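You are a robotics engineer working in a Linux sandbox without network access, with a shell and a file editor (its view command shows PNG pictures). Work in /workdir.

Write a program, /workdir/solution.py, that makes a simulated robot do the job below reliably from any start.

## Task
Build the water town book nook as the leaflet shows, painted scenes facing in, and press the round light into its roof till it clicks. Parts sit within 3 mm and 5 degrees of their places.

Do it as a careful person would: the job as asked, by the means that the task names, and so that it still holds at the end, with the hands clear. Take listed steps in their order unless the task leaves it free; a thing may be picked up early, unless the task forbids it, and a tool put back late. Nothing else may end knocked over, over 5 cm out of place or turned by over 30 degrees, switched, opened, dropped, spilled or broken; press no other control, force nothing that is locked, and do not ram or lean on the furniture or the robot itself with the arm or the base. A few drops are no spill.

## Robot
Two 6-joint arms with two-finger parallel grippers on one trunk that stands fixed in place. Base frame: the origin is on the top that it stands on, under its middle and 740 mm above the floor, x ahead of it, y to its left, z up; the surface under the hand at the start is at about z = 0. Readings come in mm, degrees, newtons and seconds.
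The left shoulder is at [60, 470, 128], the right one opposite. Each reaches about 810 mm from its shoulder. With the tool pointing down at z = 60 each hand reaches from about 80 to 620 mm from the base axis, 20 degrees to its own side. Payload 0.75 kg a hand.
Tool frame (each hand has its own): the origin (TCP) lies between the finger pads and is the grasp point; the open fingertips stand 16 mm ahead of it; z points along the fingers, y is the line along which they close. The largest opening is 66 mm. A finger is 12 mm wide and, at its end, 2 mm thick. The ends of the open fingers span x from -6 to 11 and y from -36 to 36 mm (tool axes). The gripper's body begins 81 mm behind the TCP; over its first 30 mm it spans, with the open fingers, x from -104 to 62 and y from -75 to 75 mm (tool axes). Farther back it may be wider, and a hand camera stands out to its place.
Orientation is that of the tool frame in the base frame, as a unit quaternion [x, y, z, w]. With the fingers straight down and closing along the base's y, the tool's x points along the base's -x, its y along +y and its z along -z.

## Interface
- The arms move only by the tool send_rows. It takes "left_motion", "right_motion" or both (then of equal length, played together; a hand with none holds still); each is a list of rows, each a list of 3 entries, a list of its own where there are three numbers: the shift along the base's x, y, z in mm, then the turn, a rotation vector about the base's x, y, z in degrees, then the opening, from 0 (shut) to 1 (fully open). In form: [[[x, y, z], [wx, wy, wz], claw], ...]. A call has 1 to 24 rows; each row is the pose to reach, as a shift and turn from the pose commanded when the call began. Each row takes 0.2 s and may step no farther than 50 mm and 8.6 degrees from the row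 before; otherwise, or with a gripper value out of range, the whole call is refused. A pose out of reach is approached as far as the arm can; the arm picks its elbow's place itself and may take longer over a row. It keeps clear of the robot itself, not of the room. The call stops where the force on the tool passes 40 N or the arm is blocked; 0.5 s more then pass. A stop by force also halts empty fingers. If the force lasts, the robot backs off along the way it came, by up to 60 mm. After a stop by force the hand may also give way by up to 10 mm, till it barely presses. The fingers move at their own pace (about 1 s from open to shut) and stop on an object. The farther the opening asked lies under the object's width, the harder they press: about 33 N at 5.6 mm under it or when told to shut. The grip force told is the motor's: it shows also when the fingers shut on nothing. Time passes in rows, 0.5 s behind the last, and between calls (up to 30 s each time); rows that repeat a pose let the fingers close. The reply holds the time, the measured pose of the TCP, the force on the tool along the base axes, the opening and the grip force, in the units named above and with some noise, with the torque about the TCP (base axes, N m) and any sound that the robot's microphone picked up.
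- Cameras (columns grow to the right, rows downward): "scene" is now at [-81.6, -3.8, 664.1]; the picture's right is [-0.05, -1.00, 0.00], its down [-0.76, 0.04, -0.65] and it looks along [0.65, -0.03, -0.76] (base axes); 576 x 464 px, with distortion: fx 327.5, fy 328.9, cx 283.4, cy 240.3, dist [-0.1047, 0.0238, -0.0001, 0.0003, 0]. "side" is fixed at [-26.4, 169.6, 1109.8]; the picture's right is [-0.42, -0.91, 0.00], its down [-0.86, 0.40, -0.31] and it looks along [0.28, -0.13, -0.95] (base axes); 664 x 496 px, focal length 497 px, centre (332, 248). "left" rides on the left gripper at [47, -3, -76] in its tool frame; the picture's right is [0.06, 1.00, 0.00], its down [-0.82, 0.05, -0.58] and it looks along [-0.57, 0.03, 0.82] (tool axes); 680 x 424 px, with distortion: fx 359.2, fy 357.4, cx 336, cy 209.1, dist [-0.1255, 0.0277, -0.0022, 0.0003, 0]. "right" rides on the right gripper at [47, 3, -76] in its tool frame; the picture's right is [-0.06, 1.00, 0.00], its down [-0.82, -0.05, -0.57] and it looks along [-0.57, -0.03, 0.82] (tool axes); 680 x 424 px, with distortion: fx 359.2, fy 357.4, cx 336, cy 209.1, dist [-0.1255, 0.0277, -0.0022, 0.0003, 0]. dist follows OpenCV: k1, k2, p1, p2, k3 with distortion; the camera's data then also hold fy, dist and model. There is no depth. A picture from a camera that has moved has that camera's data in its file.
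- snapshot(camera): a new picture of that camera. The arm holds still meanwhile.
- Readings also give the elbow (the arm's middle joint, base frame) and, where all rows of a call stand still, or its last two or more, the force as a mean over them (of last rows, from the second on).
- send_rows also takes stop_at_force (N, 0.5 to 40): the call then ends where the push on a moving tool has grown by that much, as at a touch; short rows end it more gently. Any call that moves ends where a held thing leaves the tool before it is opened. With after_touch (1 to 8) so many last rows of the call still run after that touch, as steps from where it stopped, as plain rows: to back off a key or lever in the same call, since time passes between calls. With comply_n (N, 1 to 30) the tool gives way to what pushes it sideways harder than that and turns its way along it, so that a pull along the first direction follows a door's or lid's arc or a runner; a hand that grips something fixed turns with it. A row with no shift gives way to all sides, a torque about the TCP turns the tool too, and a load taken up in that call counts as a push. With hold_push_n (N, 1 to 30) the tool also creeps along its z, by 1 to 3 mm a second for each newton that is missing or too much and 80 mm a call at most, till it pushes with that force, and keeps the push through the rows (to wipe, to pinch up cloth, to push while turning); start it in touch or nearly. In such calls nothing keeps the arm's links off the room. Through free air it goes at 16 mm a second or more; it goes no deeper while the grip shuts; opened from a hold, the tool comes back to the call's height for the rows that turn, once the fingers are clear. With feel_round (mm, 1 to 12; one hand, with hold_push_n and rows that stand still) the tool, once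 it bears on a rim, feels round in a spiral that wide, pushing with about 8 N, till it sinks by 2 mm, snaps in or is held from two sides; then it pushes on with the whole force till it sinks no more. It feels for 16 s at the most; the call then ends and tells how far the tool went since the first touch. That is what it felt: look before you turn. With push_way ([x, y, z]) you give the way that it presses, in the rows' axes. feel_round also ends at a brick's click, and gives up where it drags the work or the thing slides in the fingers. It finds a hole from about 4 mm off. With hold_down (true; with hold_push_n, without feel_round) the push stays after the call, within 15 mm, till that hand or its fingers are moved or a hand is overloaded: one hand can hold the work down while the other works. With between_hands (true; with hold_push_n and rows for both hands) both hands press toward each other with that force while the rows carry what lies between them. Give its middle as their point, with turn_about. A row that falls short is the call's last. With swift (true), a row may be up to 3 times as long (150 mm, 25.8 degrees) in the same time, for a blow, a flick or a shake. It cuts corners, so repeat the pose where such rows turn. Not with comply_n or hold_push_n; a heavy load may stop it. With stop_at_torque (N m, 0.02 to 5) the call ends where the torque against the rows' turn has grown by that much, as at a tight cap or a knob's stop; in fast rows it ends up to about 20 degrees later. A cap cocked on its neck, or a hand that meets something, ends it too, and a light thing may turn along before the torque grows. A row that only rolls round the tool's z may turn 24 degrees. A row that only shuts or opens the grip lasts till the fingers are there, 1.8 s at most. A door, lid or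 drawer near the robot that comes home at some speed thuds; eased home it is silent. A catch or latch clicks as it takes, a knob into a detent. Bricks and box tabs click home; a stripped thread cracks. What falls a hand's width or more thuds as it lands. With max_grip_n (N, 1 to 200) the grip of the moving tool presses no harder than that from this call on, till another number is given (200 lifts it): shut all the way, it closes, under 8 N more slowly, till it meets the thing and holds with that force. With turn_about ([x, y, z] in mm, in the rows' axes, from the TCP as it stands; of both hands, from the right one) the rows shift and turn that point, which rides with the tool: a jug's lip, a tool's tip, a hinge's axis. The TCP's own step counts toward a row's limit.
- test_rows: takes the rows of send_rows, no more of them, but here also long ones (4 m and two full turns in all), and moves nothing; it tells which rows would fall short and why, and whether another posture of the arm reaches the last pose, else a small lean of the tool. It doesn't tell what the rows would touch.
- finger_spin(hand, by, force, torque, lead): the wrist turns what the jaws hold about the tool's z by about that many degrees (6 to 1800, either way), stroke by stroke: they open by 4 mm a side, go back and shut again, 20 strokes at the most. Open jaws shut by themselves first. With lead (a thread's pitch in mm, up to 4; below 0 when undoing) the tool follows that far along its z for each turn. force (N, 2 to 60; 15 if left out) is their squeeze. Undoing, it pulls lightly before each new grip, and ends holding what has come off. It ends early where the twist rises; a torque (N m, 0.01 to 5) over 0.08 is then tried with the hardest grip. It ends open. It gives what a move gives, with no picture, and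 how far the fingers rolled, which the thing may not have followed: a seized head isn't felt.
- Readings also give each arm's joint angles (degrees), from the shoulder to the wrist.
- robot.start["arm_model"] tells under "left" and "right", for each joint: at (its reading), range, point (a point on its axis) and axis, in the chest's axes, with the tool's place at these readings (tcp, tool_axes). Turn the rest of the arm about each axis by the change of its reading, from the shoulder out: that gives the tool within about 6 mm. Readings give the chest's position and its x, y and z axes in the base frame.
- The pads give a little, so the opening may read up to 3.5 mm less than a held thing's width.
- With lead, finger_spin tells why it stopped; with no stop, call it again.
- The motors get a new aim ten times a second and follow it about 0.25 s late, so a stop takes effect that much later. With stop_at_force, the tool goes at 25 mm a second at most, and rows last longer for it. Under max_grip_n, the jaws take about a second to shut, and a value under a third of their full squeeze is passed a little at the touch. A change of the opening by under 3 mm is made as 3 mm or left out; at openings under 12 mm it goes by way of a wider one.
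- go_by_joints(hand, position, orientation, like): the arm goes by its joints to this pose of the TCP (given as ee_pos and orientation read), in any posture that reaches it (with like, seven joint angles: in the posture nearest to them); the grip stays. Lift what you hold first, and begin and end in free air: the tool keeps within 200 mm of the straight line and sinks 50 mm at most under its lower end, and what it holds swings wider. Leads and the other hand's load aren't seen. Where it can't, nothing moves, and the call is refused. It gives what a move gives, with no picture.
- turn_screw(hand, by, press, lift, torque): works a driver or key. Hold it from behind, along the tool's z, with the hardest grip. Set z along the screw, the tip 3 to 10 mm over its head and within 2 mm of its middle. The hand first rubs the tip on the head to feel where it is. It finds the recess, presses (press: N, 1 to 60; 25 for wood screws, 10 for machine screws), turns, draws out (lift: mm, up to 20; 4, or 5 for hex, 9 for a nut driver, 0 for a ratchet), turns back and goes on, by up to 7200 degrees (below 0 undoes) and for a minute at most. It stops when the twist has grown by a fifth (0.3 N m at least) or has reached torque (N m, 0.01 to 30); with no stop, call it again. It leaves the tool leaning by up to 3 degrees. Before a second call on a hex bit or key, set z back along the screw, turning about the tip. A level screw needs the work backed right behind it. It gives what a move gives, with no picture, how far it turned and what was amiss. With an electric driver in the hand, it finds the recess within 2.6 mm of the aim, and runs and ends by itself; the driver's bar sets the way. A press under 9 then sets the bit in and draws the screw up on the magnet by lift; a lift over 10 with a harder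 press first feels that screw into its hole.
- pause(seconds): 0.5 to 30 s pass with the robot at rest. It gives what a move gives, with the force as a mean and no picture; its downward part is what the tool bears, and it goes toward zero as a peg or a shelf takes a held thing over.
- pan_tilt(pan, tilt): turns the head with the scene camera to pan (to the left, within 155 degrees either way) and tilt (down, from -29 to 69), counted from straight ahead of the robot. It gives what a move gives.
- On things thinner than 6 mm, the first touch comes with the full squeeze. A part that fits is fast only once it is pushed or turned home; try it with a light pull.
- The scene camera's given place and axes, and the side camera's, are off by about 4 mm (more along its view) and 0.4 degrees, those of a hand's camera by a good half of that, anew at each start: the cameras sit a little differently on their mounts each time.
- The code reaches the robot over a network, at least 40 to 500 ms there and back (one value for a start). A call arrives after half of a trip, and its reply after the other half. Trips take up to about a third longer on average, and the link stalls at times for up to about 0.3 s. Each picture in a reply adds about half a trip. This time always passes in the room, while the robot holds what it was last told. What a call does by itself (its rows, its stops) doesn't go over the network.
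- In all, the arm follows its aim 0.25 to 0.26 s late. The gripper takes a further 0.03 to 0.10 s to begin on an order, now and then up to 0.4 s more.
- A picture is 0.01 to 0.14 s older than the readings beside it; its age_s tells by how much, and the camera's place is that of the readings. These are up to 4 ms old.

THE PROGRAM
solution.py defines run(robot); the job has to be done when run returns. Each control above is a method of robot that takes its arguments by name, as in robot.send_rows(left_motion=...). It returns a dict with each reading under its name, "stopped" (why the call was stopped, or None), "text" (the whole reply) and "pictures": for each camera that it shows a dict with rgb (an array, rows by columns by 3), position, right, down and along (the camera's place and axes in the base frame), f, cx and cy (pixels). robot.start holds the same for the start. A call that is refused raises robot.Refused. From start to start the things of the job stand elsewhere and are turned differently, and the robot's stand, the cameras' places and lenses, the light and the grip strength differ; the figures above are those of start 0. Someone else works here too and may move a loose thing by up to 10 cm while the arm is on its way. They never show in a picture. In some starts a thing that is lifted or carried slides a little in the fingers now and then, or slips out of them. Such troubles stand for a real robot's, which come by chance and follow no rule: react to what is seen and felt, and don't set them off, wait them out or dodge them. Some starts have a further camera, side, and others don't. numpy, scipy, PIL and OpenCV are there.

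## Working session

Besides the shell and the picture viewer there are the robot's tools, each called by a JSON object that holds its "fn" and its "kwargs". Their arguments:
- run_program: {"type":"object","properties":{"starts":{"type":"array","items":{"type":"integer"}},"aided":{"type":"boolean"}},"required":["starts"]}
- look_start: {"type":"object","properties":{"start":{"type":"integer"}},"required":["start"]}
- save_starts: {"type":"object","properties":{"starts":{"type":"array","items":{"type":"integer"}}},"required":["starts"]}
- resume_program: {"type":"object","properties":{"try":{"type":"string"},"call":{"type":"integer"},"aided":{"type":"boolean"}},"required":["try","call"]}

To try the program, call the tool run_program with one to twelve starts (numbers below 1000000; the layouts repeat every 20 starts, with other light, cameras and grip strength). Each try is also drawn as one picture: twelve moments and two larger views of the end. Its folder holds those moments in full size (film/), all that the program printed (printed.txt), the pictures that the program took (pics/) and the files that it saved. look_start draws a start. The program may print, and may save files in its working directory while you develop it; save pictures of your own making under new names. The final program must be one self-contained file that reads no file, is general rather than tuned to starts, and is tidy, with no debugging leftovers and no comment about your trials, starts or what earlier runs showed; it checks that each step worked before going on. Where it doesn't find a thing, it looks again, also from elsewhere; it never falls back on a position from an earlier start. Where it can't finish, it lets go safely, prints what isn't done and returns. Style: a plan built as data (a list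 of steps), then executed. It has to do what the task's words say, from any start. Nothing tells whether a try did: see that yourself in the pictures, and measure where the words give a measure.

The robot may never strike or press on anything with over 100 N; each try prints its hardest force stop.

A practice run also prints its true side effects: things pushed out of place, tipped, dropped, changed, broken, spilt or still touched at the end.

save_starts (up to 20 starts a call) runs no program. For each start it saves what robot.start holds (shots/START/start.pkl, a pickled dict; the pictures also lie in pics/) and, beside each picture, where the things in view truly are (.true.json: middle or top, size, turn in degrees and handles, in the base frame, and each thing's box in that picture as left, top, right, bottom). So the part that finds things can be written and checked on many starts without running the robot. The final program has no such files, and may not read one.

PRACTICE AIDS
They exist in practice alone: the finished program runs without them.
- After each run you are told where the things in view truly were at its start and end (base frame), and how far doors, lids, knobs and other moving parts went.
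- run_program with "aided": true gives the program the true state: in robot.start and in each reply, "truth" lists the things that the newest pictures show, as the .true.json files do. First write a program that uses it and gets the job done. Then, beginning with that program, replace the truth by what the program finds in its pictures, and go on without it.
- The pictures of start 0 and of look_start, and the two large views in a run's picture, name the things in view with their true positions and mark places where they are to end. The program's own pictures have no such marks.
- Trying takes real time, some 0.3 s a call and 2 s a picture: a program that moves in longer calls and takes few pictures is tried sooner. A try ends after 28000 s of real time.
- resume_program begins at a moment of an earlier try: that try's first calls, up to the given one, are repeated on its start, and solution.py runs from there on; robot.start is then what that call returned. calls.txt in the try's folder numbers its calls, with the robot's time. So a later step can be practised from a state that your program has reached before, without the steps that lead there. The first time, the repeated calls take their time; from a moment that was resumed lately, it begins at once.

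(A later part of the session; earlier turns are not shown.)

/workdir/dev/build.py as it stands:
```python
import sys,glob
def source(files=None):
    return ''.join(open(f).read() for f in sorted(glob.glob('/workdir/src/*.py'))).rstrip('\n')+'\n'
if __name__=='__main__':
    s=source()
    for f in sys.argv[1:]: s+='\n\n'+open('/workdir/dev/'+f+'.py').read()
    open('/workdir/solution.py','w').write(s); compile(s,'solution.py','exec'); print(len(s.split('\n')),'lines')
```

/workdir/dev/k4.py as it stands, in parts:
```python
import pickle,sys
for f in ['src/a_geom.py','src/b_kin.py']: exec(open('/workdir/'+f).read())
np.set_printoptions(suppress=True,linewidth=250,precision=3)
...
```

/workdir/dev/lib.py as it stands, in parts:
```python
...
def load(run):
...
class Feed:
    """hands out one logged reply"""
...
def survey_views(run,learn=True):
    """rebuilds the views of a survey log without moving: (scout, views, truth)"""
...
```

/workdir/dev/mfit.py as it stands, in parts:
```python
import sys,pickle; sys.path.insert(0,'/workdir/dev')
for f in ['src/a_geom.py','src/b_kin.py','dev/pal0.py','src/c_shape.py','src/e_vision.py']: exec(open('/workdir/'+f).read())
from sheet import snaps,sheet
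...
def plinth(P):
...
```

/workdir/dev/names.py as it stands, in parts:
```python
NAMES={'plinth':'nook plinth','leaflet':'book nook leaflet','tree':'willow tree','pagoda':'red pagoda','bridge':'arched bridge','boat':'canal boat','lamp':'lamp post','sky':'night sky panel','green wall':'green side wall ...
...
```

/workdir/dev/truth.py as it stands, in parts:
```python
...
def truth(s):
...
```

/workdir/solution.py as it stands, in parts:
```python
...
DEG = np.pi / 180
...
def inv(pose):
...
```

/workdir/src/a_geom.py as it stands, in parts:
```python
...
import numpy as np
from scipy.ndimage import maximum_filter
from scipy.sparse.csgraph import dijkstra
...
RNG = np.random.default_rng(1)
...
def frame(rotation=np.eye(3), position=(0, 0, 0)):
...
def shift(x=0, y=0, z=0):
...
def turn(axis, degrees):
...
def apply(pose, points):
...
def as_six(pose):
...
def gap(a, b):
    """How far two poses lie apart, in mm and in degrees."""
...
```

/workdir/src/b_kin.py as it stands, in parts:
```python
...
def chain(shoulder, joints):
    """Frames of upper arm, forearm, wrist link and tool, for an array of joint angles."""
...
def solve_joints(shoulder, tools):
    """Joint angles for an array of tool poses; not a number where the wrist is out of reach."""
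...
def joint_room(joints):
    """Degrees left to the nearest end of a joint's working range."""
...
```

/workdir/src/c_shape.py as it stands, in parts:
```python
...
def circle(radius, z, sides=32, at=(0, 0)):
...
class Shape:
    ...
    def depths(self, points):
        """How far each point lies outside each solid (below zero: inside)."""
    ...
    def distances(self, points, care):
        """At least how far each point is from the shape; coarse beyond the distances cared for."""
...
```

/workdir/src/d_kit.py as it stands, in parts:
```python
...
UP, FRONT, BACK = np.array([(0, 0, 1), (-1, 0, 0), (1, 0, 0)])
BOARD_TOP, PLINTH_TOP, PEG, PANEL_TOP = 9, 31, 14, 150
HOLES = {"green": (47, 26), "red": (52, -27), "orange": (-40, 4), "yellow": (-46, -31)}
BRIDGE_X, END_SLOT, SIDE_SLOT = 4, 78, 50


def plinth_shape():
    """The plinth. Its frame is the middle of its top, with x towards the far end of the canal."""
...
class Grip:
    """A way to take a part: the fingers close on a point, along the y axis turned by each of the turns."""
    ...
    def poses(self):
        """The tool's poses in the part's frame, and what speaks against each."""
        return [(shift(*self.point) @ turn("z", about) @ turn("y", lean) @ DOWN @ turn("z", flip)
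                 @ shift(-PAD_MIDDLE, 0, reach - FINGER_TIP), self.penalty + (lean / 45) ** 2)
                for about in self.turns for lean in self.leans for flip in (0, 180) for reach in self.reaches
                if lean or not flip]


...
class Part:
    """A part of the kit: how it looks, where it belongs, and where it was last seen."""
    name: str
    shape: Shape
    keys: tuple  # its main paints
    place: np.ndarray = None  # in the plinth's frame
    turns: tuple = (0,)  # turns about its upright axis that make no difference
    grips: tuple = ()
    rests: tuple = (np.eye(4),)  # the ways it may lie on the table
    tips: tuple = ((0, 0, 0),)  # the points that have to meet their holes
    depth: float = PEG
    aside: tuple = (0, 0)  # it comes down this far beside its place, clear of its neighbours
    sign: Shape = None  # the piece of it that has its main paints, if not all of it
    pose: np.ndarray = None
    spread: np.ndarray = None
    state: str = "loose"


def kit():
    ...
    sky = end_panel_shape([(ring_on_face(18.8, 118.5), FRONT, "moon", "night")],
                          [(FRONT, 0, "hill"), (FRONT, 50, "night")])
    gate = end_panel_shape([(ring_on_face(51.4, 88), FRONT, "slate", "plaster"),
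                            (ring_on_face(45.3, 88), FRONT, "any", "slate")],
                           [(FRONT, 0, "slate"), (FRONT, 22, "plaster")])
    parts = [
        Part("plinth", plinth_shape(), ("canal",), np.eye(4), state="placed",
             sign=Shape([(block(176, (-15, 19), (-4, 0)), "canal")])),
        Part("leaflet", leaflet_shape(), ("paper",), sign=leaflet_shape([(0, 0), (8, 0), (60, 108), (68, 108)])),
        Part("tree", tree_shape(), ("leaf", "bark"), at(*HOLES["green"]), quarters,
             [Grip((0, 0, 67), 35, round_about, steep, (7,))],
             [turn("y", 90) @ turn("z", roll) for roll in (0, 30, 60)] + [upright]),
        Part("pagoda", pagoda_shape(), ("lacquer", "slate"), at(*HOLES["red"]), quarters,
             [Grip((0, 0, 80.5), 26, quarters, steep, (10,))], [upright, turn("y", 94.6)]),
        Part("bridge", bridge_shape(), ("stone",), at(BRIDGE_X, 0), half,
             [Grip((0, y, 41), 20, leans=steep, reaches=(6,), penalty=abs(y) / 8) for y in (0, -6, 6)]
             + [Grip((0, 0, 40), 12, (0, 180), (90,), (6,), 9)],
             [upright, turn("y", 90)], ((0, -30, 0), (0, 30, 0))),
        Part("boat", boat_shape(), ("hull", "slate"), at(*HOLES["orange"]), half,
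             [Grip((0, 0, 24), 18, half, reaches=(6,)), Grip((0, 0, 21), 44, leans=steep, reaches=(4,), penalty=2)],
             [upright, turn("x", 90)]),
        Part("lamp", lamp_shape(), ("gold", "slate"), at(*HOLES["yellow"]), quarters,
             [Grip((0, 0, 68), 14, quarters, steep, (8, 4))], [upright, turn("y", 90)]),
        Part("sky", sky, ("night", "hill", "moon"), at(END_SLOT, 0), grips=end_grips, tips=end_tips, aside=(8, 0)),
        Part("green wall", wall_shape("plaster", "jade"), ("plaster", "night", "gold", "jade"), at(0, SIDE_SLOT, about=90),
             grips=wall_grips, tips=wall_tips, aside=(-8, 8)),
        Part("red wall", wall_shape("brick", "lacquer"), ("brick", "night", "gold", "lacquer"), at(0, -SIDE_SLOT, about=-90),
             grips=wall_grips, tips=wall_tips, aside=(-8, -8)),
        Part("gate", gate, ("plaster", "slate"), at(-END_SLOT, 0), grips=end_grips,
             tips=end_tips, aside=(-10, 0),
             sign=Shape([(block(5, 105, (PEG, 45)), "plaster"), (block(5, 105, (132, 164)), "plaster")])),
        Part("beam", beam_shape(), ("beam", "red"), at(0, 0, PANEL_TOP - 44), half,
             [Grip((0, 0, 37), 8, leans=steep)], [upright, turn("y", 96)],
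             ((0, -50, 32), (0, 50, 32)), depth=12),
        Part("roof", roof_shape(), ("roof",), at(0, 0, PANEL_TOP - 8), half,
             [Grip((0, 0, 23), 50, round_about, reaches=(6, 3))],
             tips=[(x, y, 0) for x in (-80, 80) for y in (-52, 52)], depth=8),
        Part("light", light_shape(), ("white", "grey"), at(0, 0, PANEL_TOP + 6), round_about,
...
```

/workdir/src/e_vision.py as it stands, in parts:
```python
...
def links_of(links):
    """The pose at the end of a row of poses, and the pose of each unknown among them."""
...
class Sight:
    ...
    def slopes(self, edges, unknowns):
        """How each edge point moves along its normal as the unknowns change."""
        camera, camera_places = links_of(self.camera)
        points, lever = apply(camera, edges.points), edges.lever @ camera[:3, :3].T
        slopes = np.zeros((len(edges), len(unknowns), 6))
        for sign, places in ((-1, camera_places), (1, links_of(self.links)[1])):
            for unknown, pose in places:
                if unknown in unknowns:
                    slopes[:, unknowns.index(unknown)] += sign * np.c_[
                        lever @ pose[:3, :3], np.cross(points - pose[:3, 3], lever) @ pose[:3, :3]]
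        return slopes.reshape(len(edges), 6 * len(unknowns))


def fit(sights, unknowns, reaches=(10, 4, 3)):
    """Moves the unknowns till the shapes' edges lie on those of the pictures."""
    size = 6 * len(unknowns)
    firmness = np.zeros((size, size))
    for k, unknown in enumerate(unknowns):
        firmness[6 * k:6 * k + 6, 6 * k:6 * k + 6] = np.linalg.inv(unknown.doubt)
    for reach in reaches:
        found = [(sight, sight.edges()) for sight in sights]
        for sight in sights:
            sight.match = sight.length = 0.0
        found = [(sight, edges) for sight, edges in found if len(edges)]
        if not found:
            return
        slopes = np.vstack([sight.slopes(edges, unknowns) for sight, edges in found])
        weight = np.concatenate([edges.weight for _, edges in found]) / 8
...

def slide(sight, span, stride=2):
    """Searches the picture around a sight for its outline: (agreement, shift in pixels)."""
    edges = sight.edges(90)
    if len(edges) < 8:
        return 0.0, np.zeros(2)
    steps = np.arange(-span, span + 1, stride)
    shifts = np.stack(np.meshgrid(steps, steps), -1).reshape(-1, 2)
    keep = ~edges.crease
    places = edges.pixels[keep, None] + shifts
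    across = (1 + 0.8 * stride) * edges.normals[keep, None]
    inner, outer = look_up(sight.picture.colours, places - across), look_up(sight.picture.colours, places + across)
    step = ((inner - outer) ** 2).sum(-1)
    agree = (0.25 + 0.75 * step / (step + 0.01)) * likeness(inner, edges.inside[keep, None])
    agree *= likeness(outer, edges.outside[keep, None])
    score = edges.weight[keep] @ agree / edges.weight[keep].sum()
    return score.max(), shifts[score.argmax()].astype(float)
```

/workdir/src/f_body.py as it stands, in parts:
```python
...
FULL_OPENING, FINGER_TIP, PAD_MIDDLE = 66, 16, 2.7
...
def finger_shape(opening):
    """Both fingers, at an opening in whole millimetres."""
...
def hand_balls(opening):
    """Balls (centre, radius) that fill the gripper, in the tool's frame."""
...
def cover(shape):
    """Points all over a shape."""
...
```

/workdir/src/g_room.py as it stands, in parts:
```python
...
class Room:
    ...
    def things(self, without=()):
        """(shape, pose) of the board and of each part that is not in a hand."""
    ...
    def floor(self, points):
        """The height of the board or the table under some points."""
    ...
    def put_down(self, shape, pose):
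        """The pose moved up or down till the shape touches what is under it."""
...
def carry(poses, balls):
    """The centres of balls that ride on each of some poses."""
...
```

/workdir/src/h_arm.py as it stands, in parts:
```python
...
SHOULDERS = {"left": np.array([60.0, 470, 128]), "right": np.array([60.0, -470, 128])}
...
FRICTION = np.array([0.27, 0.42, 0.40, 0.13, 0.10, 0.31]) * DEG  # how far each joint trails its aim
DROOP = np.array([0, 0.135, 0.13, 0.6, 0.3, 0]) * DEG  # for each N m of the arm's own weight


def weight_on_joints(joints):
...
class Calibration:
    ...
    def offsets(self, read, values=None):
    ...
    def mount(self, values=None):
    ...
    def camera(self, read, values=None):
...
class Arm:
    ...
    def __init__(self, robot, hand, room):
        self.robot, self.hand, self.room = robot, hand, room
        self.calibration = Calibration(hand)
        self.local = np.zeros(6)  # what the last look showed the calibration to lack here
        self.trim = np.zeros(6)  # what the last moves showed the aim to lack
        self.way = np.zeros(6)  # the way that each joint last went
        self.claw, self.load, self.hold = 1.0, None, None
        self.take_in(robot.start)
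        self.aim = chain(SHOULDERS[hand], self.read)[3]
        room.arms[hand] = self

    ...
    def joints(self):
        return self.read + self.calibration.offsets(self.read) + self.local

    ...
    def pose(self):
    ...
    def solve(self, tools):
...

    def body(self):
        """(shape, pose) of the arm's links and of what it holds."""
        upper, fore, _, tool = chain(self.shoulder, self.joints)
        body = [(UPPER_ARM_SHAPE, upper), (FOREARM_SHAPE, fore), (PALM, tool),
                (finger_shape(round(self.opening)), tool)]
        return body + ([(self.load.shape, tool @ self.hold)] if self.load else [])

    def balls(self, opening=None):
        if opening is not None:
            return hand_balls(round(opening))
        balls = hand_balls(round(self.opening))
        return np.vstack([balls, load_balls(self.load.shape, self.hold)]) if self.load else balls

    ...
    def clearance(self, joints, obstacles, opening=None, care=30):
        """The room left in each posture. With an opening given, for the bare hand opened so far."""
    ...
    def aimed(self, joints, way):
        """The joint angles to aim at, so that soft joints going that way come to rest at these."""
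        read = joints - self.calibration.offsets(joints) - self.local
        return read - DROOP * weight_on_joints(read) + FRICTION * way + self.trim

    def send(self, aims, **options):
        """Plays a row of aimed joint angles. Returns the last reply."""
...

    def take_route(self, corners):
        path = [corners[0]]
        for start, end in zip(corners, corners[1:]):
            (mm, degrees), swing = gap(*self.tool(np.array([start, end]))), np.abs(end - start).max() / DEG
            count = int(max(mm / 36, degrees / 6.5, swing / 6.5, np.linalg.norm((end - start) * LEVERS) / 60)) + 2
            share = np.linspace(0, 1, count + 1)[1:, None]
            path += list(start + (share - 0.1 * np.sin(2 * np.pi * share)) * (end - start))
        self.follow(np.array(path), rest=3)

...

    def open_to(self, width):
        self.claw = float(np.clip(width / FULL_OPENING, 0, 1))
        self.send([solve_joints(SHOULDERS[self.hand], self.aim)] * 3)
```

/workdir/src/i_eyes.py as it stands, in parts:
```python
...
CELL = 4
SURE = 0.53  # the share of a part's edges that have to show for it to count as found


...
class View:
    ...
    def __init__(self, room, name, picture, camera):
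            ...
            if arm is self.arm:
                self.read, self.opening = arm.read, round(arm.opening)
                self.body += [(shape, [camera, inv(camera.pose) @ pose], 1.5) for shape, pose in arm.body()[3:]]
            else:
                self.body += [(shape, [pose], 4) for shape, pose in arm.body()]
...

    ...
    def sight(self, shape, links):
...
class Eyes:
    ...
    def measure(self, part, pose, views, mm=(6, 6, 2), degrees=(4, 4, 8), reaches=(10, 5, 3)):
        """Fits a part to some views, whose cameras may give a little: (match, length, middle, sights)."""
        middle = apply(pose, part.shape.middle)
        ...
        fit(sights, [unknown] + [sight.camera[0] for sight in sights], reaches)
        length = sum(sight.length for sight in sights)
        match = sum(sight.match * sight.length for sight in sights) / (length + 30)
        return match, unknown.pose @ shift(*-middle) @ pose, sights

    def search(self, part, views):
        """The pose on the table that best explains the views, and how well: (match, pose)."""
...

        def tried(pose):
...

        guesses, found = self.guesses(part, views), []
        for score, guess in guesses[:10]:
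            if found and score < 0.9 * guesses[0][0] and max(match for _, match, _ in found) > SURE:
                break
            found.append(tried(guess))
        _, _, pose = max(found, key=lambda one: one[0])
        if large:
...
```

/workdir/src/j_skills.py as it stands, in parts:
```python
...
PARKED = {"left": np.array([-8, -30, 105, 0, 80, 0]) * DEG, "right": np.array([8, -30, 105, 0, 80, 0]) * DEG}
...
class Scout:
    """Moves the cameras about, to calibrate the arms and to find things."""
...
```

```bash
cd /workdir && python - <<'E'
import re
p='src/h_arm.py'; s=open(p).read()
s=s.replace('''DROOP = np.array([0, 0.135, 0.13, 0.6, 0.3, 0]) * DEG  # for each N m of the arm's own weight
''','''DROOP = np.array([0, 0.135, 0.13, 0.6, 0.3, 0]) * DEG  # for each N m of the arm's own weight
STIFFNESS = np.array([43, 265, 227, 78, 37, 10])  # N m for a radian
''')
s=s.replace('''        self.local = np.zeros(6)  # what the last look showed the calibration to lack here
''','')
s=s.replace("self.read + self.calibration.offsets(self.read) + self.local","self.read + self.calibration.offsets(self.read)")
s=s.replace("read = joints - self.calibration.offsets(joints) - self.local","read = joints - self.calibration.offsets(joints)")
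s=re.sub(r'    def stands_at\(self, tool\):.*?(?=    # Moving)','',s,flags=re.S)
s=s.replace('''    def body(self):
        """(shape, pose) of the arm's links''','''    def levers(self, point):
        """How a point on the tool shifts and turns as each joint turns."""
        upper, fore, link, tool = chain(self.shoulder, self.joints)[:, :3]
        axes = np.array([UP, upper[:, 1], fore[:, 1], fore[:, 2], link[:, 1], tool[:, 2]])
        pivots = np.array([upper, upper, fore, link, link, link])[..., 3]
        return np.c_[np.cross(axes, point - pivots), axes].T

    def body(self):
        """(shape, pose) of the arm's links''')
s=s.replace('''        if opening is not None:
            return hand_balls(round(opening))
''','''        if opening is not None:
            balls = hand_balls(round(opening))
            return balls + np.outer(np.maximum(-balls[:, 2], 0), (0, 0, 0, 0.06))
''')
s=s.replace('''    def take_route(self, corners):
        path = [corners[0]]
''','''    def take_route(self, corners):
        path, self.trim = [corners[0]], np.zeros(6)
''')
s=s[:s.index('    def open_to(self, width):')]+'''    def stay(self, rows=3):
        return self.send([solve_joints(SHOULDERS[self.hand], self.aim)] * rows)

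    def open_to(self, width):
        self.claw = float(np.clip(width / FULL_OPENING, 0, 1))
        return self.stay()

    def miss(self, goal, point):
        """The shift of a point on the tool, and the turn, that would bring the tool to a pose."""
        move = goal @ inv(self.pose)
        return np.r_[apply(move, point) - point, as_six(move)[3:]]

    def steer(self, goal, point, weights):
        """One small move towards a pose. Joints that would have to turn back are spared where others will do."""
        levers, miss = weights[:, None] * self.levers(point), weights * self.miss(goal, point)

        def outcome(used):
            change = np.linalg.lstsq(levers * used, miss, rcond=1e-4)[0] * used
            risk = np.linalg.norm(levers, axis=0) * FRICTION * used * np.where(change * self.way < 0, 0.3, 0.06)
            return ((levers @ change - miss) ** 2).sum() + (risk**2).sum(), change

        _, change = min(map(outcome, itertools.product((0, 1), repeat=6)), key=lambda one: one[0])
        start = solve_joints(SHOULDERS[self.hand], self.aim)
        way = np.where(change == 0, self.way, np.sign(change))
        end, self.way = start + change + 0.8 * FRICTION * (way - self.way), way
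        rows = int(np.linalg.norm(levers @ change) / 3) + 1
        reply = self.send(list(np.linspace(start, end, rows + 1)[1:]) + [end] * 2)
        self.trim = np.clip(self.trim + end - self.aimed(self.joints, way), -1.5 * DEG, 1.5 * DEG)
        return reply

    def settle(self, goal, point, weights, within, tries=6):
        """Steers till the tool stands at a pose. The point (in the tool's frame) is the one that matters."""
        for _ in range(tries):
            if np.linalg.norm(weights * self.miss(goal, apply(self.pose, point))) < within:
                break
            self.steer(goal, apply(self.pose, point), weights)

    def bear(self, point, newtons, rows=5):
        """Presses straight down through a point, with no push to the side."""
        start = solve_joints(SHOULDERS[self.hand], self.aim)
        torques = -newtons * self.levers(point)[2] / 1000
        self.way = np.where(np.abs(torques) > 0.5, np.sign(torques), 0)
        end = self.aimed(self.joints, self.way) + torques / STIFFNESS
        return self.send(list(np.linspace(start, end, rows + 1)[1:]) + [end] * 2)
'''
open(p,'w').write(s)

p='src/j_skills.py'; s=open(p).read()
open(p,'w').write(s.lstrip('\n').join(['\n\n','']) if False else s)
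open('src/k_grips.py','w').write('''

# ------------------------------------------------------------------ choosing a grip

APPROACH = np.array([shift(z=-back) for back in (0, 8, 22, 50)])
LIFT = 32


def wide(grip):
    """The opening with which the hand comes to a grip."""
    return min(grip.width + 24, FULL_OPENING)


def loose(grip):
    """The opening with which the hand leaves a grip."""
    return max(grip.width + 9, 15)


def awkwardness(arm, tools, opening, obstacles):
    """What speaks against the open hand going straight to or from each pose, and against lifting it there."""
    joints = arm.solve(np.concatenate([tools[:, None] @ APPROACH, shift(z=LIFT) @ tools[:, None]], axis=1))
    room, clear = joint_room(joints).min(1), np.zeros(len(tools))
    reached = (room > 1) & (np.ptp(joints, axis=1).max(1) < 60 * DEG)
    clear[reached] = arm.clearance(joints[reached, :-1].reshape(-1, 6), obstacles, opening, 12).reshape(-1, 4).min(1)
    return np.where(clear > 0.3, 2 / np.maximum(clear, 0.3) + (9 / np.maximum(room, 1)) ** 2, np.inf)


@dataclass
class Choice:
    cost: float
    arm: Arm
    grip: Grip
    tool: np.ndarray  # in the part's frame
    goal: np.ndarray  # of the part


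def choices(room, part, pose, goals, arms):
    """The ways to take a part that lies at a pose and to bring it to one of some goals, best first."""
    found = []
    for arm, grip in itertools.product(arms, part.grips):
        tools, penalties = map(np.array, zip(*grip.poses()))
        shut = hand_balls(round(grip.width + 3))
        fits = part.shape.depths(carry(tools, shut).reshape(-1, 3)).min(1).reshape(len(tools), -1) > shut[:, 3]
        tools, penalties = tools[fits.all(1)], penalties[fits.all(1)]
        obstacles = room.obstacles(arm, [part])
        cost = penalties + awkwardness(arm, pose @ tools, wide(grip), obstacles + [(part.shape, pose)])
        tools, cost = tools[np.isfinite(cost)], cost[np.isfinite(cost)]
        cost += (np.arccos(np.clip(-(pose @ tools)[:, 2, 2], -1, 1)) / (45 * DEG)) ** 2
        for goal in goals:
            total = cost + awkwardness(arm, goal @ tools, loose(grip), obstacles + [(part.shape, goal)])
            found += [Choice(total[k], arm, grip, tools[k], goal) for k in np.flatnonzero(np.isfinite(total))]
    return sorted(found, key=lambda choice: choice.cost)
''')
E
cat > dev/g1.py <<'E'
exec(open('/workdir/dev/lib.py').read())
ORDER=['tree','pagoda','bridge','boat','lamp','sky','green wall','red wall','gate','beam','roof','light']
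def world(k,extra=0):
    st=pickle.load(open(f'/workdir/shots/{k}/start.pkl','rb')); s=Scout(Feed(st)); T=truth(k)
    for a in s.arms: a.read=PARKED[a.hand].copy()
    s.plinth.pose=shift(*T['nook plinth']['centre'][:2],31)
    for n,p in s.room.parts.items():
        if n=='plinth' or NAMES[n] not in T: continue
        t=T[NAMES[n]]; R=turn('z',t['yaw']+(180 if 'wall' in n else 90))
        if n=='tree': R=turn('z',t['yaw']+extra)@turn('y',91)
        if n=='boat' and t['tilt']>45: R=turn('z',t['yaw']+extra)@turn('x',t['tilt'])
        p.pose=shift(*t['centre'])@R@shift(*-p.shape.middle)
    return s
if __name__=='__main__':
  for k in range(20):
    s=world(k); out=[]; t=time.time()
    for n in ORDER:
        p=s.room.parts[n]
        if p.pose is None: out.append('?'); p.pose=s.plinth.pose@p.place; continue
        goals=[s.plinth.pose@p.place@turn('z',a) for a in p.turns[::max(1,len(p.turns)//8)]]
        C=choices(s.room,p,p.pose,goals,s.arms)
        if C: c=C[0]; out.append('%s%2d/%4.1f'%(c.arm.hand[0],round(np.arccos(-c.tool[2,2])/DEG),c.cost))
        else: out.append('--NONE--')
        p.pose=goals[0]
    print('%2d'%k,' '.join(out),round(time.time()-t))
E
export OMP_NUM_THREADS=1 OPENBLAS_NUM_THREADS=1; python dev/g1.py
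```

```text
 0 --NONE-- l20/ 1.3 r 0/ 2.4 l 0/ 0.9 l10/ 0.9 l30/ 1.6 l10/ 0.9 r 0/ 0.8 l10/ 0.9 r10/ 0.9 r10/ 1.1 l20/ 1.2 2
 1 --NONE-- l20/ 2.8 r 0/ 2.4 l30/ 2.3 l10/ 0.9 l30/ 1.6 l10/ 0.9 r 0/ 0.8 l10/ 0.9 r10/ 0.9 r10/ 1.1 l20/ 1.2 1
 2 --NONE-- l20/ 1.4 r 0/ 2.4 r 0/ 0.8 l10/ 0.9 l30/ 1.6 l10/ 0.9 r 0/ 0.8 l10/ 0.9 r10/ 0.9 r10/ 1.1 l20/ 1.2 1
 3 --NONE-- l20/ 1.3 r 0/ 2.4 l 0/ 0.9 l10/ 0.9 l30/ 1.6 l10/ 0.9 r 0/ 0.8 l10/ 0.9 r10/ 0.9 r10/ 1.1 l20/ 1.2 1
 4 --NONE-- l10/ 0.9 --NONE-- l 0/ 1.0 l 0/ 0.7 l10/ 0.9 l 0/ 0.8 r20/ 1.1 l10/ 0.8 r20/ 1.4 r30/ 2.1 l10/ 0.9 2
 5 --NONE-- l20/ 1.3 r 0/ 2.4 l 0/ 0.9 l10/ 0.9 l30/ 1.6 l10/ 0.9 r 0/ 0.8 l10/ 0.9 r10/ 1.0 r10/ 1.1 l20/ 1.2 1
 6 --NONE-- l20/ 1.3 r 0/ 2.4 l 0/ 1.0 l10/ 0.9 l30/ 1.6 l10/ 0.9 r 0/ 0.8 l10/ 0.9 r10/ 0.9 r10/ 1.1 l20/ 1.2 1
 7 --NONE-- l20/ 1.3 r 0/ 2.4 l10/ 1.1 l10/ 0.9 l30/ 1.6 l10/ 0.9 r 0/ 0.8 l10/ 0.9 r10/ 0.9 r10/ 1.1 l20/ 1.2 2
 8 l60/ 3.2 l10/ 0.9 r 0/ 2.5 l 0/ 1.1 l 0/ 0.8 l20/ 1.1 l10/ 0.8 r10/ 0.8 l10/ 0.8 r10/ 1.0 r20/ 1.5 l10/ 1.0 2
 9 --NONE-- r10/ 0.9 r 0/ 2.4 l10/ 1.8 r10/ 0.9 l40/ 2.5 l20/ 1.4 r 0/ 0.7 l20/ 1.1 r 0/ 0.9 r10/ 1.1 l30/ 1.8 1
10 l50/ 4.7 l20/ 1.3 r 0/ 2.4 l 0/ 0.9 l10/ 0.9 l30/ 1.6 l10/ 0.9 r 0/ 0.8 l10/ 0.9 r10/ 1.0 r10/ 1.1 l20/ 1.2 2
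11 --NONE-- l20/ 1.3 r 0/ 2.4 l 0/ 0.9 l10/ 0.9 l30/ 1.6 l10/ 0.9 r 0/ 0.8 l10/ 0.9 r10/ 0.9 r10/ 1.1 l20/ 1.2 1
12 --NONE-- r10/ 0.9 r 0/ 2.5 r 0/ 0.8 l10/ 0.9 l30/ 1.6 l10/ 0.9 r 0/ 0.8 l10/ 0.9 r10/ 0.9 r10/ 1.1 l20/ 1.2 1
13 --NONE-- l20/ 1.3 r 0/ 2.4 l20/ 1.7 l10/ 0.9 l30/ 1.6 l10/ 0.9 r 0/ 0.8 l10/ 0.9 r10/ 0.9 r10/ 1.1 l20/ 1.2 2
14 --NONE-- l20/ 1.3 r 0/ 2.4 r 0/ 0.8 l10/ 0.9 l30/ 1.6 l10/ 0.9 r 0/ 0.8 l10/ 0.9 r10/ 0.9 r10/ 1.1 l20/ 1.3 1
15 --NONE-- l20/ 2.2 r 0/ 2.4 l 0/ 1.0 l10/ 0.9 l30/ 1.6 l10/ 0.9 r 0/ 0.8 l10/ 0.9 r10/ 0.9 r10/ 1.1 l20/ 1.2 1
16 --NONE-- l50/ 4.1 --NONE-- --NONE-- l 0/ 0.7 l10/ 0.9 l 0/ 0.8 r20/ 1.1 l10/ 0.8 r20/ 1.4 r30/ 2.1 l10/ 0.9 2
17 --NONE-- r10/ 1.0 r 0/ 2.4 l 0/ 0.9 l10/ 0.9 l30/ 1.6 l10/ 0.9 r 0/ 0.8 l10/ 0.9 r10/ 0.9 r10/ 1.1 l20/ 1.2 2
18 --NONE-- r20/ 1.3 r 0/ 2.4 --NONE-- l10/ 0.9 l30/ 1.6 l10/ 0.9 r 0/ 0.8 l10/ 0.9 r10/ 1.1 r10/ 1.1 l20/ 1.2 2
19 --NONE-- l20/ 1.3 r 0/ 2.5 l 0/ 0.9 l10/ 0.9 l30/ 1.6 l10/ 0.9 r 0/ 0.8 l10/ 0.9 r10/ 1.1 r10/ 1.1 l20/ 1.2 1
```

```bash
cd /workdir && export OMP_NUM_THREADS=1 OPENBLAS_NUM_THREADS=1; cat > dev/g2.py <<'E'
exec(open('/workdir/dev/lib.py').read())
for run in sys.argv[1:]:
    s,V,T=survey_views(run); p=s.room.parts['tree']; m,pose=s.eyes.search(p,V)
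    print(run,round(m,2),np.arctan2(pose[1,2],pose[0,2])/DEG,T[NAMES['tree']]['yaw'])
E
python dev/g2.py 007_start0 007_start1 007_start2 & python dev/g2.py 007_start3 007_start4 007_start5; wait
```

```text
007_start0 0.66 36.07350970962478 126.0
007_start1 0.65 -67.26991839824284 24.0
007_start2 0.65 -99.97735201202886 -10.0
007_start3 0.66 -53.729978617163695 36.0
007_start4 0.48 82.18696920480279 175.0
007_start5 0.68 -43.90298811047146 46.0
```

```bash
cd /workdir && export OMP_NUM_THREADS=1 OPENBLAS_NUM_THREADS=1; sed -i "s/R=turn('z',t\['yaw'\]+extra)@turn('y',91)/R=turn('z',t['yaw']-90)@turn('y',91)/; s/R=turn('z',t\['yaw'\]+extra)@turn('x',t\['tilt'\])/R=turn('z',t['yaw']+90+extra)@turn('x',t['tilt'])/" dev/g1.py
sed -i 's/(0, 0, 0, 0.06))/(0, 0, 0, 0.03))/' src/h_arm.py; sed -i 's/max(grip.width + 9, 15)/max(grip.width + 6, 15)/' src/k_grips.py; python dev/g1.py | cut -c1-50
```

```text
 0 --NONE-- l20/ 1.5 r 0/ 1.9 l 0/ 1.1 l10/ 1.1 l3
 1 l70/ 5.4 l20/ 1.8 r 0/ 1.9 l20/ 2.0 l10/ 1.1 l3
 2 --NONE-- l20/ 1.6 r 0/ 1.9 r 0/ 1.0 l10/ 1.1 l3
 3 l70/ 5.6 l20/ 1.6 r 0/ 1.8 l 0/ 1.1 l10/ 1.1 l3
 4 l60/ 3.8 l10/ 1.1 r10/ 2.1 l 0/ 1.1 l 0/ 0.9 l1
 5 l80/ 6.4 l20/ 1.5 r 0/ 1.9 l 0/ 1.1 l10/ 1.1 l3
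 6 --NONE-- l20/ 1.5 r 0/ 1.9 l 0/ 1.1 l10/ 1.1 l3
 7 --NONE-- l20/ 1.5 r 0/ 1.9 l10/ 1.1 l10/ 1.1 l3
 8 --NONE-- l10/ 1.2 r 0/ 1.9 l10/ 1.3 l 0/ 1.0 l2
 9 l50/ 3.6 r10/ 1.1 r 0/ 1.8 l10/ 1.8 r10/ 1.1 l4
10 --NONE-- l20/ 1.6 r 0/ 1.9 l 0/ 1.1 l10/ 1.1 l3
11 --NONE-- l20/ 1.5 r 0/ 1.9 l 0/ 1.1 l10/ 1.1 l3
12 --NONE-- r10/ 1.2 r 0/ 2.0 r 0/ 1.0 l10/ 1.1 l3
13 --NONE-- l20/ 1.5 r 0/ 1.8 l20/ 1.7 l10/ 1.1 l3
14 r60/ 4.1 l20/ 1.5 r 0/ 1.9 r 0/ 1.0 l10/ 1.1 l3
15 --NONE-- l20/ 2.2 r 0/ 1.8 l 0/ 1.1 l10/ 1.1 l3
16 --NONE-- l40/ 3.5 r10/ 2.2 --NONE-- l 0/ 0.9 l1
17 l40/ 4.2 r10/ 1.2 r 0/ 1.8 l 0/ 1.1 l10/ 1.1 l3
18 --NONE-- r20/ 1.5 r 0/ 1.9 --NONE-- l10/ 1.1 l3
19 l50/ 3.4 l20/ 1.6 r 0/ 1.9 l 0/ 1.1 l10/ 1.1 l3
```

```bash
cd /workdir && python - <<'E'
import re
# ---- vision: shared pieces
p='src/e_vision.py'; s=open(p).read()
s=s.replace('''@dataclass
class Sight:''','''def slopes_of(links, points, ways, unknowns):
    """How far points that ride on a row of poses go along given ways, as the unknowns change."""
    slopes = np.zeros((len(points), len(unknowns), 6))
    for unknown, pose in links_of(links)[1]:
        if unknown in unknowns:
            slopes[:, unknowns.index(unknown)] += np.c_[
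                ways @ pose[:3, :3], np.cross(points - pose[:3, 3], ways) @ pose[:3, :3]]
    return slopes.reshape(len(points), 6 * len(unknowns))


def firmness_of(unknowns):
    return block_diag(*(np.linalg.inv(unknown.doubt) for unknown in unknowns))


@dataclass
class Sight:''')
a=s.index('        camera, camera_places = links_of(self.camera)'); b=s.index('def fit(')
s=s[:a]+'''        camera = links_of(self.camera)[0]
        points, ways = apply(camera, edges.points), edges.lever @ camera[:3, :3].T
        return slopes_of(self.links, points, ways, unknowns) - slopes_of(self.camera, points, ways, unknowns)

    def firmness(self, unknowns):
        """What this sight can be expected to tell of the unknowns."""
        edges = self.edges(120)
        slopes = self.slopes(edges, unknowns)
        return slopes.T @ (slopes * (edges.weight * ~edges.crease)[:, None]) / 16


'''+s[b:]
s=s.replace('''    size = 6 * len(unknowns)
    firmness = np.zeros((size, size))
    for k, unknown in enumerate(unknowns):
        firmness[6 * k:6 * k + 6, 6 * k:6 * k + 6] = np.linalg.inv(unknown.doubt)
''','''    size, firmness = 6 * len(unknowns), firmness_of(unknowns)
''')
s=s.replace('''def slide(sight''','''def match_of(sights):
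    """The share of the edges that were found, in all these sights."""
    return sum(sight.match * sight.length for sight in sights) / (sum(sight.length for sight in sights) + 30)


def slide(sight''')
open(p,'w').write(s)
p='src/a_geom.py'; s=open(p).read()
s=s.replace("from scipy.ndimage","from scipy.linalg import block_diag\nfrom scipy.ndimage")
open(p,'w').write(s)

p='src/i_eyes.py'; s=open(p).read()
s=s.replace('''                self.read, self.opening = arm.read, round(arm.opening)
                self.body += [(shape, [camera, inv(camera.pose) @ pose], 1.5) for shape, pose in arm.body()[3:]]
''','''                self.read, self.fingers = arm.read, finger_shape(round(arm.opening))
                self.tool = [camera, inv(arm.calibration.mount())]
                self.body += [(shape, self.tool + [inv(arm.pose) @ pose], 1.5) for shape, pose in arm.body()[3:]]
''')
s=s.replace('''        length = sum(sight.length for sight in sights)
        match = sum(sight.match * sight.length for sight in sights) / (length + 30)
        return match, unknown.pose''','''        return match_of(sights), unknown.pose''')
s=s.replace("(match, length, middle, sights)","(match, pose, sights)")
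s=s.replace('''        guesses, found = self.guesses(part, views), []
        for score, guess in guesses[:10]:
            if found and score < 0.9 * guesses[0][0] and max(match for _, match, _ in found) > SURE:
                break
''','''        found = [tried(self.room.plinth.pose @ clip @ turn("z", about)) for clip in part.clips for about in (0, 180)]
        if found and max(found, key=lambda one: one[0])[1] > part.sure:
            return max(found, key=lambda one: one[0])[1:]
        guesses = self.guesses(part, views)
        for score, guess in guesses[:10]:
            if found and score < 0.9 * guesses[0][0] and max(match for _, match, _ in found) > part.sure:
                break
''')
s=s.replace('''SURE = 0.53  # the share of a part's edges that have to show for it to count as found
''','')
open(p,'w').write(s)

p='src/d_kit.py'; s=open(p).read()
s=s.replace('''    pose: np.ndarray = None
    spread: np.ndarray = None
''','''    clips: tuple = ()  # the board's clips that can hold it, in the plinth's frame
    sure: float = 0.53  # the share of its edges that have to show for it to count as found
    pose: np.ndarray = None
''')
s=s.replace('''BRIDGE_X, END_SLOT, SIDE_SLOT = 4, 78, 50
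''','''BRIDGE_X, END_SLOT, SIDE_SLOT = 4, 78, 50
END_CLIPS = [shift(155, y, BOARD_TOP - PLINTH_TOP) for y in (135, 285)]
WALL_CLIPS = [shift(x, y, BOARD_TOP - PLINTH_TOP) @ turn("z", 90) for x, y in ((30, 385), (40, -385))]
''')
s=s.replace('''tips=end_tips, aside=(8, 0)),''','''tips=end_tips, aside=(8, 0),
             clips=END_CLIPS),''')
s=s.replace("aside=(-8, 8)),","aside=(-8, 8), clips=WALL_CLIPS),").replace("aside=(-8, -8)),","aside=(-8, -8), clips=WALL_CLIPS),")
s=s.replace("tips=end_tips, aside=(-10, 0),","tips=end_tips, aside=(-10, 0), clips=END_CLIPS,")
s=s.replace('''(60, 108), (68, 108)])),''','''(60, 108), (68, 108)]),
             sure=0.72),''')
s=s.replace('''[Grip((0, y, 41), 20, leans=steep, reaches=(6,), penalty=abs(y) / 8) for y in (0, -6, 6)]
             + [Grip((0, 0, 40), 12, (0, 180), (90,), (6,), 9)],''','''[Grip((0, y, 41), 20, leans=steep, reaches=(6,), penalty=abs(y) / 8) for y in (0, -6, 6)],''')
open(p,'w').write(s)

p='src/k_grips.py'; s=open(p).read()
s=s[:s.index('@dataclass\nclass Choice')]+'''@dataclass
class Choice:
    cost: float
    arm: Arm
    grip: Grip
    tool: np.ndarray  # in the part's frame
    start: int
    goal: int


def choices(room, part, starts, goals, arms):
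    """The ways to take a part from one of some poses to one of some others, best first."""
    found = []
    for arm, grip in itertools.product(arms, part.grips):
        tools, penalties = map(np.array, zip(*grip.poses()))
        shut = hand_balls(round(grip.width + 3))
        depths = part.shape.depths(carry(tools, shut).reshape(-1, 3)).min(1).reshape(len(tools), -1)
        usable, obstacles = (depths > shut[:, 3]).all(1), room.obstacles(arm, [part])

        def costs(poses, opening):
            table = np.full((len(poses), len(tools)), np.inf)
            for row, pose in zip(table, poses):
                there = pose @ tools[usable]
                row[usable] = ((np.arccos(np.clip(-there[:, 2, 2], -1, 1)) / (45 * DEG)) ** 2
                               + awkwardness(arm, there, opening, obstacles + [(part.shape, pose)]))
            usable[np.isinf(table).all(0)] = False
            return table

        if len(starts) <= len(goals):
            taking, leaving = costs(starts, wide(grip)), costs(goals, loose(grip))
        else:
            leaving, taking = costs(goals, loose(grip)), costs(starts, wide(grip))
        total = taking[:, None] + leaving + penalties
        found += [Choice(total[i, j, k], arm, grip, tools[k], i, j) for i, j, k in np.argwhere(np.isfinite(total))]
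    return sorted(found, key=lambda choice: choice.cost)


def free_spots(room, part, count=60):
    """Poses in which a part could lie as it does now, turned and shifted to clear and level ground."""
    lying = shift(*-apply(part.pose, part.shape.middle) * (1, 1, 0)) @ part.pose
    lying = min((rest for rest in part.rests), key=lambda rest: -rest[2, :3] @ lying[2, :3]) if len(
        part.turns) < 3 else lying
    points, spots = cover(part.shape), []
    for x, y, about in RNG.uniform((170, -330, -180), (520, 400, 180), (1500, 3)):
        pose = room.put_down(part.shape, shift(x, y) @ turn("z", about) @ lying)
        around = apply(pose, points)
        level = np.ptp(room.floor(around[:, None] + circle(15, 0, 4))) == 0
        if level and min(shape.distances(apply(inv(place), around + 8 * UP), 30).min() - 20 * (shape is not room.board)
                         for shape, place in room.things([part])) > 7.5:
            spots.append(pose)
            if len(spots) == count:
                break
    return spots


def detour(room, part, goals, arms):
    """Where to lay a part down so that it can be taken better: (cost of the second grip, pose), or None."""
    spots = free_spots(room, part)
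    onward = {}
    for choice in reversed(choices(room, part, spots, goals, arms)):
        onward[choice.start] = choice.cost
    ranked = sorted(onward, key=onward.get)[:12]
    ways = choices(room, part, [part.pose], [spots[k] for k in ranked], arms) if ranked else []
    if not ways:
        return None
    best = min(ways, key=lambda way: way.cost + 2 * onward[ranked[way.goal]]
               + gap(part.pose, spots[ranked[way.goal]])[0] / 300)
    return onward[ranked[best.goal]], spots[ranked[best.goal]]
'''
open(p,'w').write(s)
E
cat > dev/g3.py <<'E'
exec(open('/workdir/dev/g1.py').read().split("if __name__")[0])
for k,n,ex in [(k,'tree',0) for k in range(20)]+[(16,'boat',0),(16,'boat',180),(18,'boat',0),(18,'boat',180)]:
    s=world(k,ex); t=time.time()
    for m in ORDER[:ORDER.index(n)]: s.room.parts[m].pose=s.plinth.pose@s.room.parts[m].place
    p=s.room.parts[n]; goals=[s.plinth.pose@p.place@turn('z',a) for a in p.turns]
    C=choices(s.room,p,[p.pose],goals,s.arms); d=detour(s.room,p,goals,s.arms)
    print(k,n,round(C[0].cost,1) if C else None,(round(d[0],1),d[1][:3,3].round(),d[1][:3,2]) if d else None,round(time.time()-t,1))
E
export OMP_NUM_THREADS=1 OPENBLAS_NUM_THREADS=1; python dev/g3.py
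```

```text
0 tree None None 4.2
1 tree 7.8 (np.float64(4.1), array([372., 219.,  28.]), array([-0.99,  0.15, -0.02])) 3.7
2 tree None None 5.1
3 tree 8.0 (np.float64(4.0), array([332., 292.,  28.]), array([-0.82, -0.57, -0.02])) 4.8
4 tree 5.6 (np.float64(4.3), array([432., 290.,  28.]), array([-0.42, -0.91, -0.02])) 3.5
5 tree 9.6 (np.float64(4.1), array([363., 314.,  28.]), array([-0.68, -0.73, -0.02])) 2.7
6 tree None None 4.0
7 tree None None 4.0
8 tree None (np.float64(4.3), array([439., 345.,  28.]), array([-0.5 , -0.86, -0.02])) 4.8
9 tree 4.5 (np.float64(4.0), array([428., 349.,  19.]), array([ 0.4 ,  0.91, -0.02])) 3.0
10 tree None (np.float64(4.0), array([335., 277.,  28.]), array([-0.93, -0.36, -0.02])) 4.4
11 tree None None 3.3
12 tree None None 3.9
13 tree None None 4.5
14 tree 5.9 (np.float64(4.5), array([472.,   4.,  28.]), array([-0.11, -0.99, -0.02])) 4.6
15 tree None None 4.8
16 tree None (np.float64(4.3), array([368., 393.,  28.]), array([-0.08, -1.  , -0.02])) 4.2
17 tree 5.0 (np.float64(4.1), array([424., 239.,  28.]), array([-0.91, -0.41, -0.02])) 4.9
18 tree None None 3.9
19 tree 4.6 (np.float64(4.0), array([433., 319.,  28.]), array([-0.74, -0.67, -0.02])) 4.4
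16 boat None None 0.5
16 boat None None 0.6
18 boat None None 0.6
18 boat None None 0.5
```

```bash
cd /workdir && cat > dev/g4.py <<'E'
exec(open('/workdir/dev/g1.py').read().split("if __name__")[0])
for k,n,ex in [(6,'tree',0),(0,'tree',0),(16,'boat',0),(18,'boat',180)]:
    s=world(k,ex); t=time.time(); room=s.room
    for m in ORDER[:ORDER.index(n)]: s.room.parts[m].pose=s.plinth.pose@s.room.parts[m].place
    p=s.room.parts[n]; goals=[s.plinth.pose@p.place@turn('z',a) for a in p.turns]
    spots=free_spots(room,p); on=choices(room,p,spots,goals,s.arms); w=choices(room,p,[p.pose],spots,s.arms)
    print(k,n,len(spots),len({c.start for c in on}),len({c.goal for c in w}),len(choices(room,p,[p.pose],[p.pose],s.arms)),len(choices(room,p,goals[:1],goals[:1],s.arms)),[m for m in room.parts if room.parts[m].pose is None])
    print(np.array([q[:3,3] for q in spots[:6]]).round().tolist())
E
export OMP_NUM_THREADS=1 OPENBLAS_NUM_THREADS=1; python dev/g4.py
```

```text
6 tree 60 42 0 0 286 []
[[413.0, -225.0, 28.0], [330.0, 267.0, 28.0], [387.0, -186.0, 28.0], [382.0, 277.0, 28.0], [480.0, -91.0, 28.0], [336.0, 271.0, 28.0]]
0 tree 60 37 0 0 275 []
[[397.0, 178.0, 28.0], [364.0, 259.0, 28.0], [415.0, 313.0, 28.0], [367.0, 235.0, 28.0], [484.0, -105.0, 28.0], [371.0, 251.0, 28.0]]
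16 boat 60 0 0 0 24 []
[[308.0, 390.0, 18.0], [405.0, 286.0, 18.0], [471.0, 40.0, 18.0], [428.0, 269.0, 18.0], [391.0, -139.0, 18.0], [398.0, 367.0, 18.0]]
18 boat 60 0 0 0 28 []
[[316.0, -215.0, 18.0], [387.0, 87.0, 18.0], [190.0, 398.0, 9.0], [402.0, 128.0, 18.0], [183.0, -264.0, 9.0], [183.0, 90.0, 9.0]]
```

```bash
cd /workdir && python - <<'E'
p='src/k_grips.py'; s=open(p).read()
a=s.index('def free_spots'); b=s.index('def detour')
s=s[:a]+'''def free_spots(room, part, count=70):
    """Poses on clear and level ground in which a part can be left: lying as it does, or upright if it is squat."""
    rests = [frame(part.pose[:3, :3])] * bool(abs(part.pose[2, 2]) < 0.5) + [np.eye(4)] * bool(part.shape.half[2] < 30)
    points, spots = cover(part.shape), []
    for (x, y, about), rest in zip(RNG.uniform((170, -330, -180), (520, 400, 180), (1500, 3)), itertools.cycle(rests)):
        pose = room.put_down(part.shape, shift(x, y) @ turn("z", about) @ rest @ shift(*-part.shape.middle))
        around = apply(pose, points)
        level = np.ptp(room.floor(around[:, None] + circle(15, 0, 4))) == 0
        if level and all(shape.distances(apply(inv(place), around + 12 * UP), 30).min()
                         > (10 if shape is room.board else 28) for shape, place in room.things([part])):
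            spots.append(pose)
            if len(spots) == count:
                break
    return spots


'''+s[b:]
s=s.replace("sorted(onward, key=onward.get)[:12]","sorted(onward, key=onward.get)[:20]")
open(p,'w').write(s)
p='src/d_kit.py'; s=open(p).read()
s=s.replace("[Grip((0, 0, 67), 35, round_about, steep, (7,))]","[Grip((0, 0, 66), 35, round_about, tuple(range(0, 131, 10)), (7, 3))]")
s=s.replace("self.penalty + (lean / 45) ** 2)","self.penalty + (self.reaches[0] - reach) / 4)")
open(p,'w').write(s)
E
export OMP_NUM_THREADS=1 OPENBLAS_NUM_THREADS=1; python dev/g3.py
```

```text
0 tree None (np.float64(4.0), array([ 351., -203.,   28.]), array([ 0.76,  0.65, -0.02])) 9.6
1 tree 5.3 (np.float64(3.1), array([442., 231.,  28.]), array([-0.81, -0.59, -0.02])) 7.4
2 tree None (np.float64(3.1), array([ 305., -134.,   28.]), array([ 0.33, -0.94, -0.02])) 9.9
3 tree 5.1 (np.float64(3.1), array([332., 292.,  28.]), array([-0.82, -0.57, -0.02])) 10.0
4 tree 3.8 (np.float64(3.2), array([358., 378.,  28.]), array([-0.23, -0.97, -0.02])) 7.0
5 tree 6.3 (np.float64(3.1), array([363., 314.,  28.]), array([-0.68, -0.73, -0.02])) 6.1
6 tree None (np.float64(3.1), array([373., 314.,  28.]), array([-0.64, -0.77, -0.02])) 9.9
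7 tree None (np.float64(3.1), array([182., 348.,  19.]), array([-0.22, -0.98, -0.02])) 9.5
8 tree None (np.float64(3.0), array([439., 345.,  28.]), array([-0.5 , -0.86, -0.02])) 10.5
9 tree 3.7 (np.float64(3.2), array([400., 215.,  28.]), array([-0.75, -0.66, -0.02])) 7.7
10 tree None (np.float64(3.1), array([335., 277.,  28.]), array([-0.93, -0.36, -0.02])) 10.1
11 tree None None 7.2
12 tree 5.9 (np.float64(3.1), array([320., 253.,  28.]), array([-0.98, -0.18, -0.02])) 9.5
13 tree None (np.float64(3.5), array([432., 231.,  28.]), array([-0.99,  0.14, -0.02])) 10.9
14 tree 3.9 (np.float64(3.2), array([472.,   4.,  28.]), array([-0.11, -0.99, -0.02])) 10.6
15 tree None (np.float64(3.4), array([427., 141.,  28.]), array([-0.56, -0.83, -0.02])) 9.7
16 tree None (np.float64(3.1), array([368., 393.,  28.]), array([-0.08, -1.  , -0.02])) 10.5
17 tree 4.2 (np.float64(3.1), array([411., 271.,  28.]), array([-0.82, -0.57, -0.02])) 11.2
18 tree 8.7 (np.float64(3.4), array([415.,  57.,  28.]), array([-0.25,  0.97, -0.02])) 8.4
19 tree 3.5 (np.float64(3.1), array([441., 209.,  28.]), array([-0.93, -0.38, -0.02])) 10.1
16 boat None None 0.6
16 boat None (np.float64(1.0), array([173., 247.,   0.]), array([0., 0., 1.])) 0.6
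18 boat None None 0.7
18 boat None None 0.7
```

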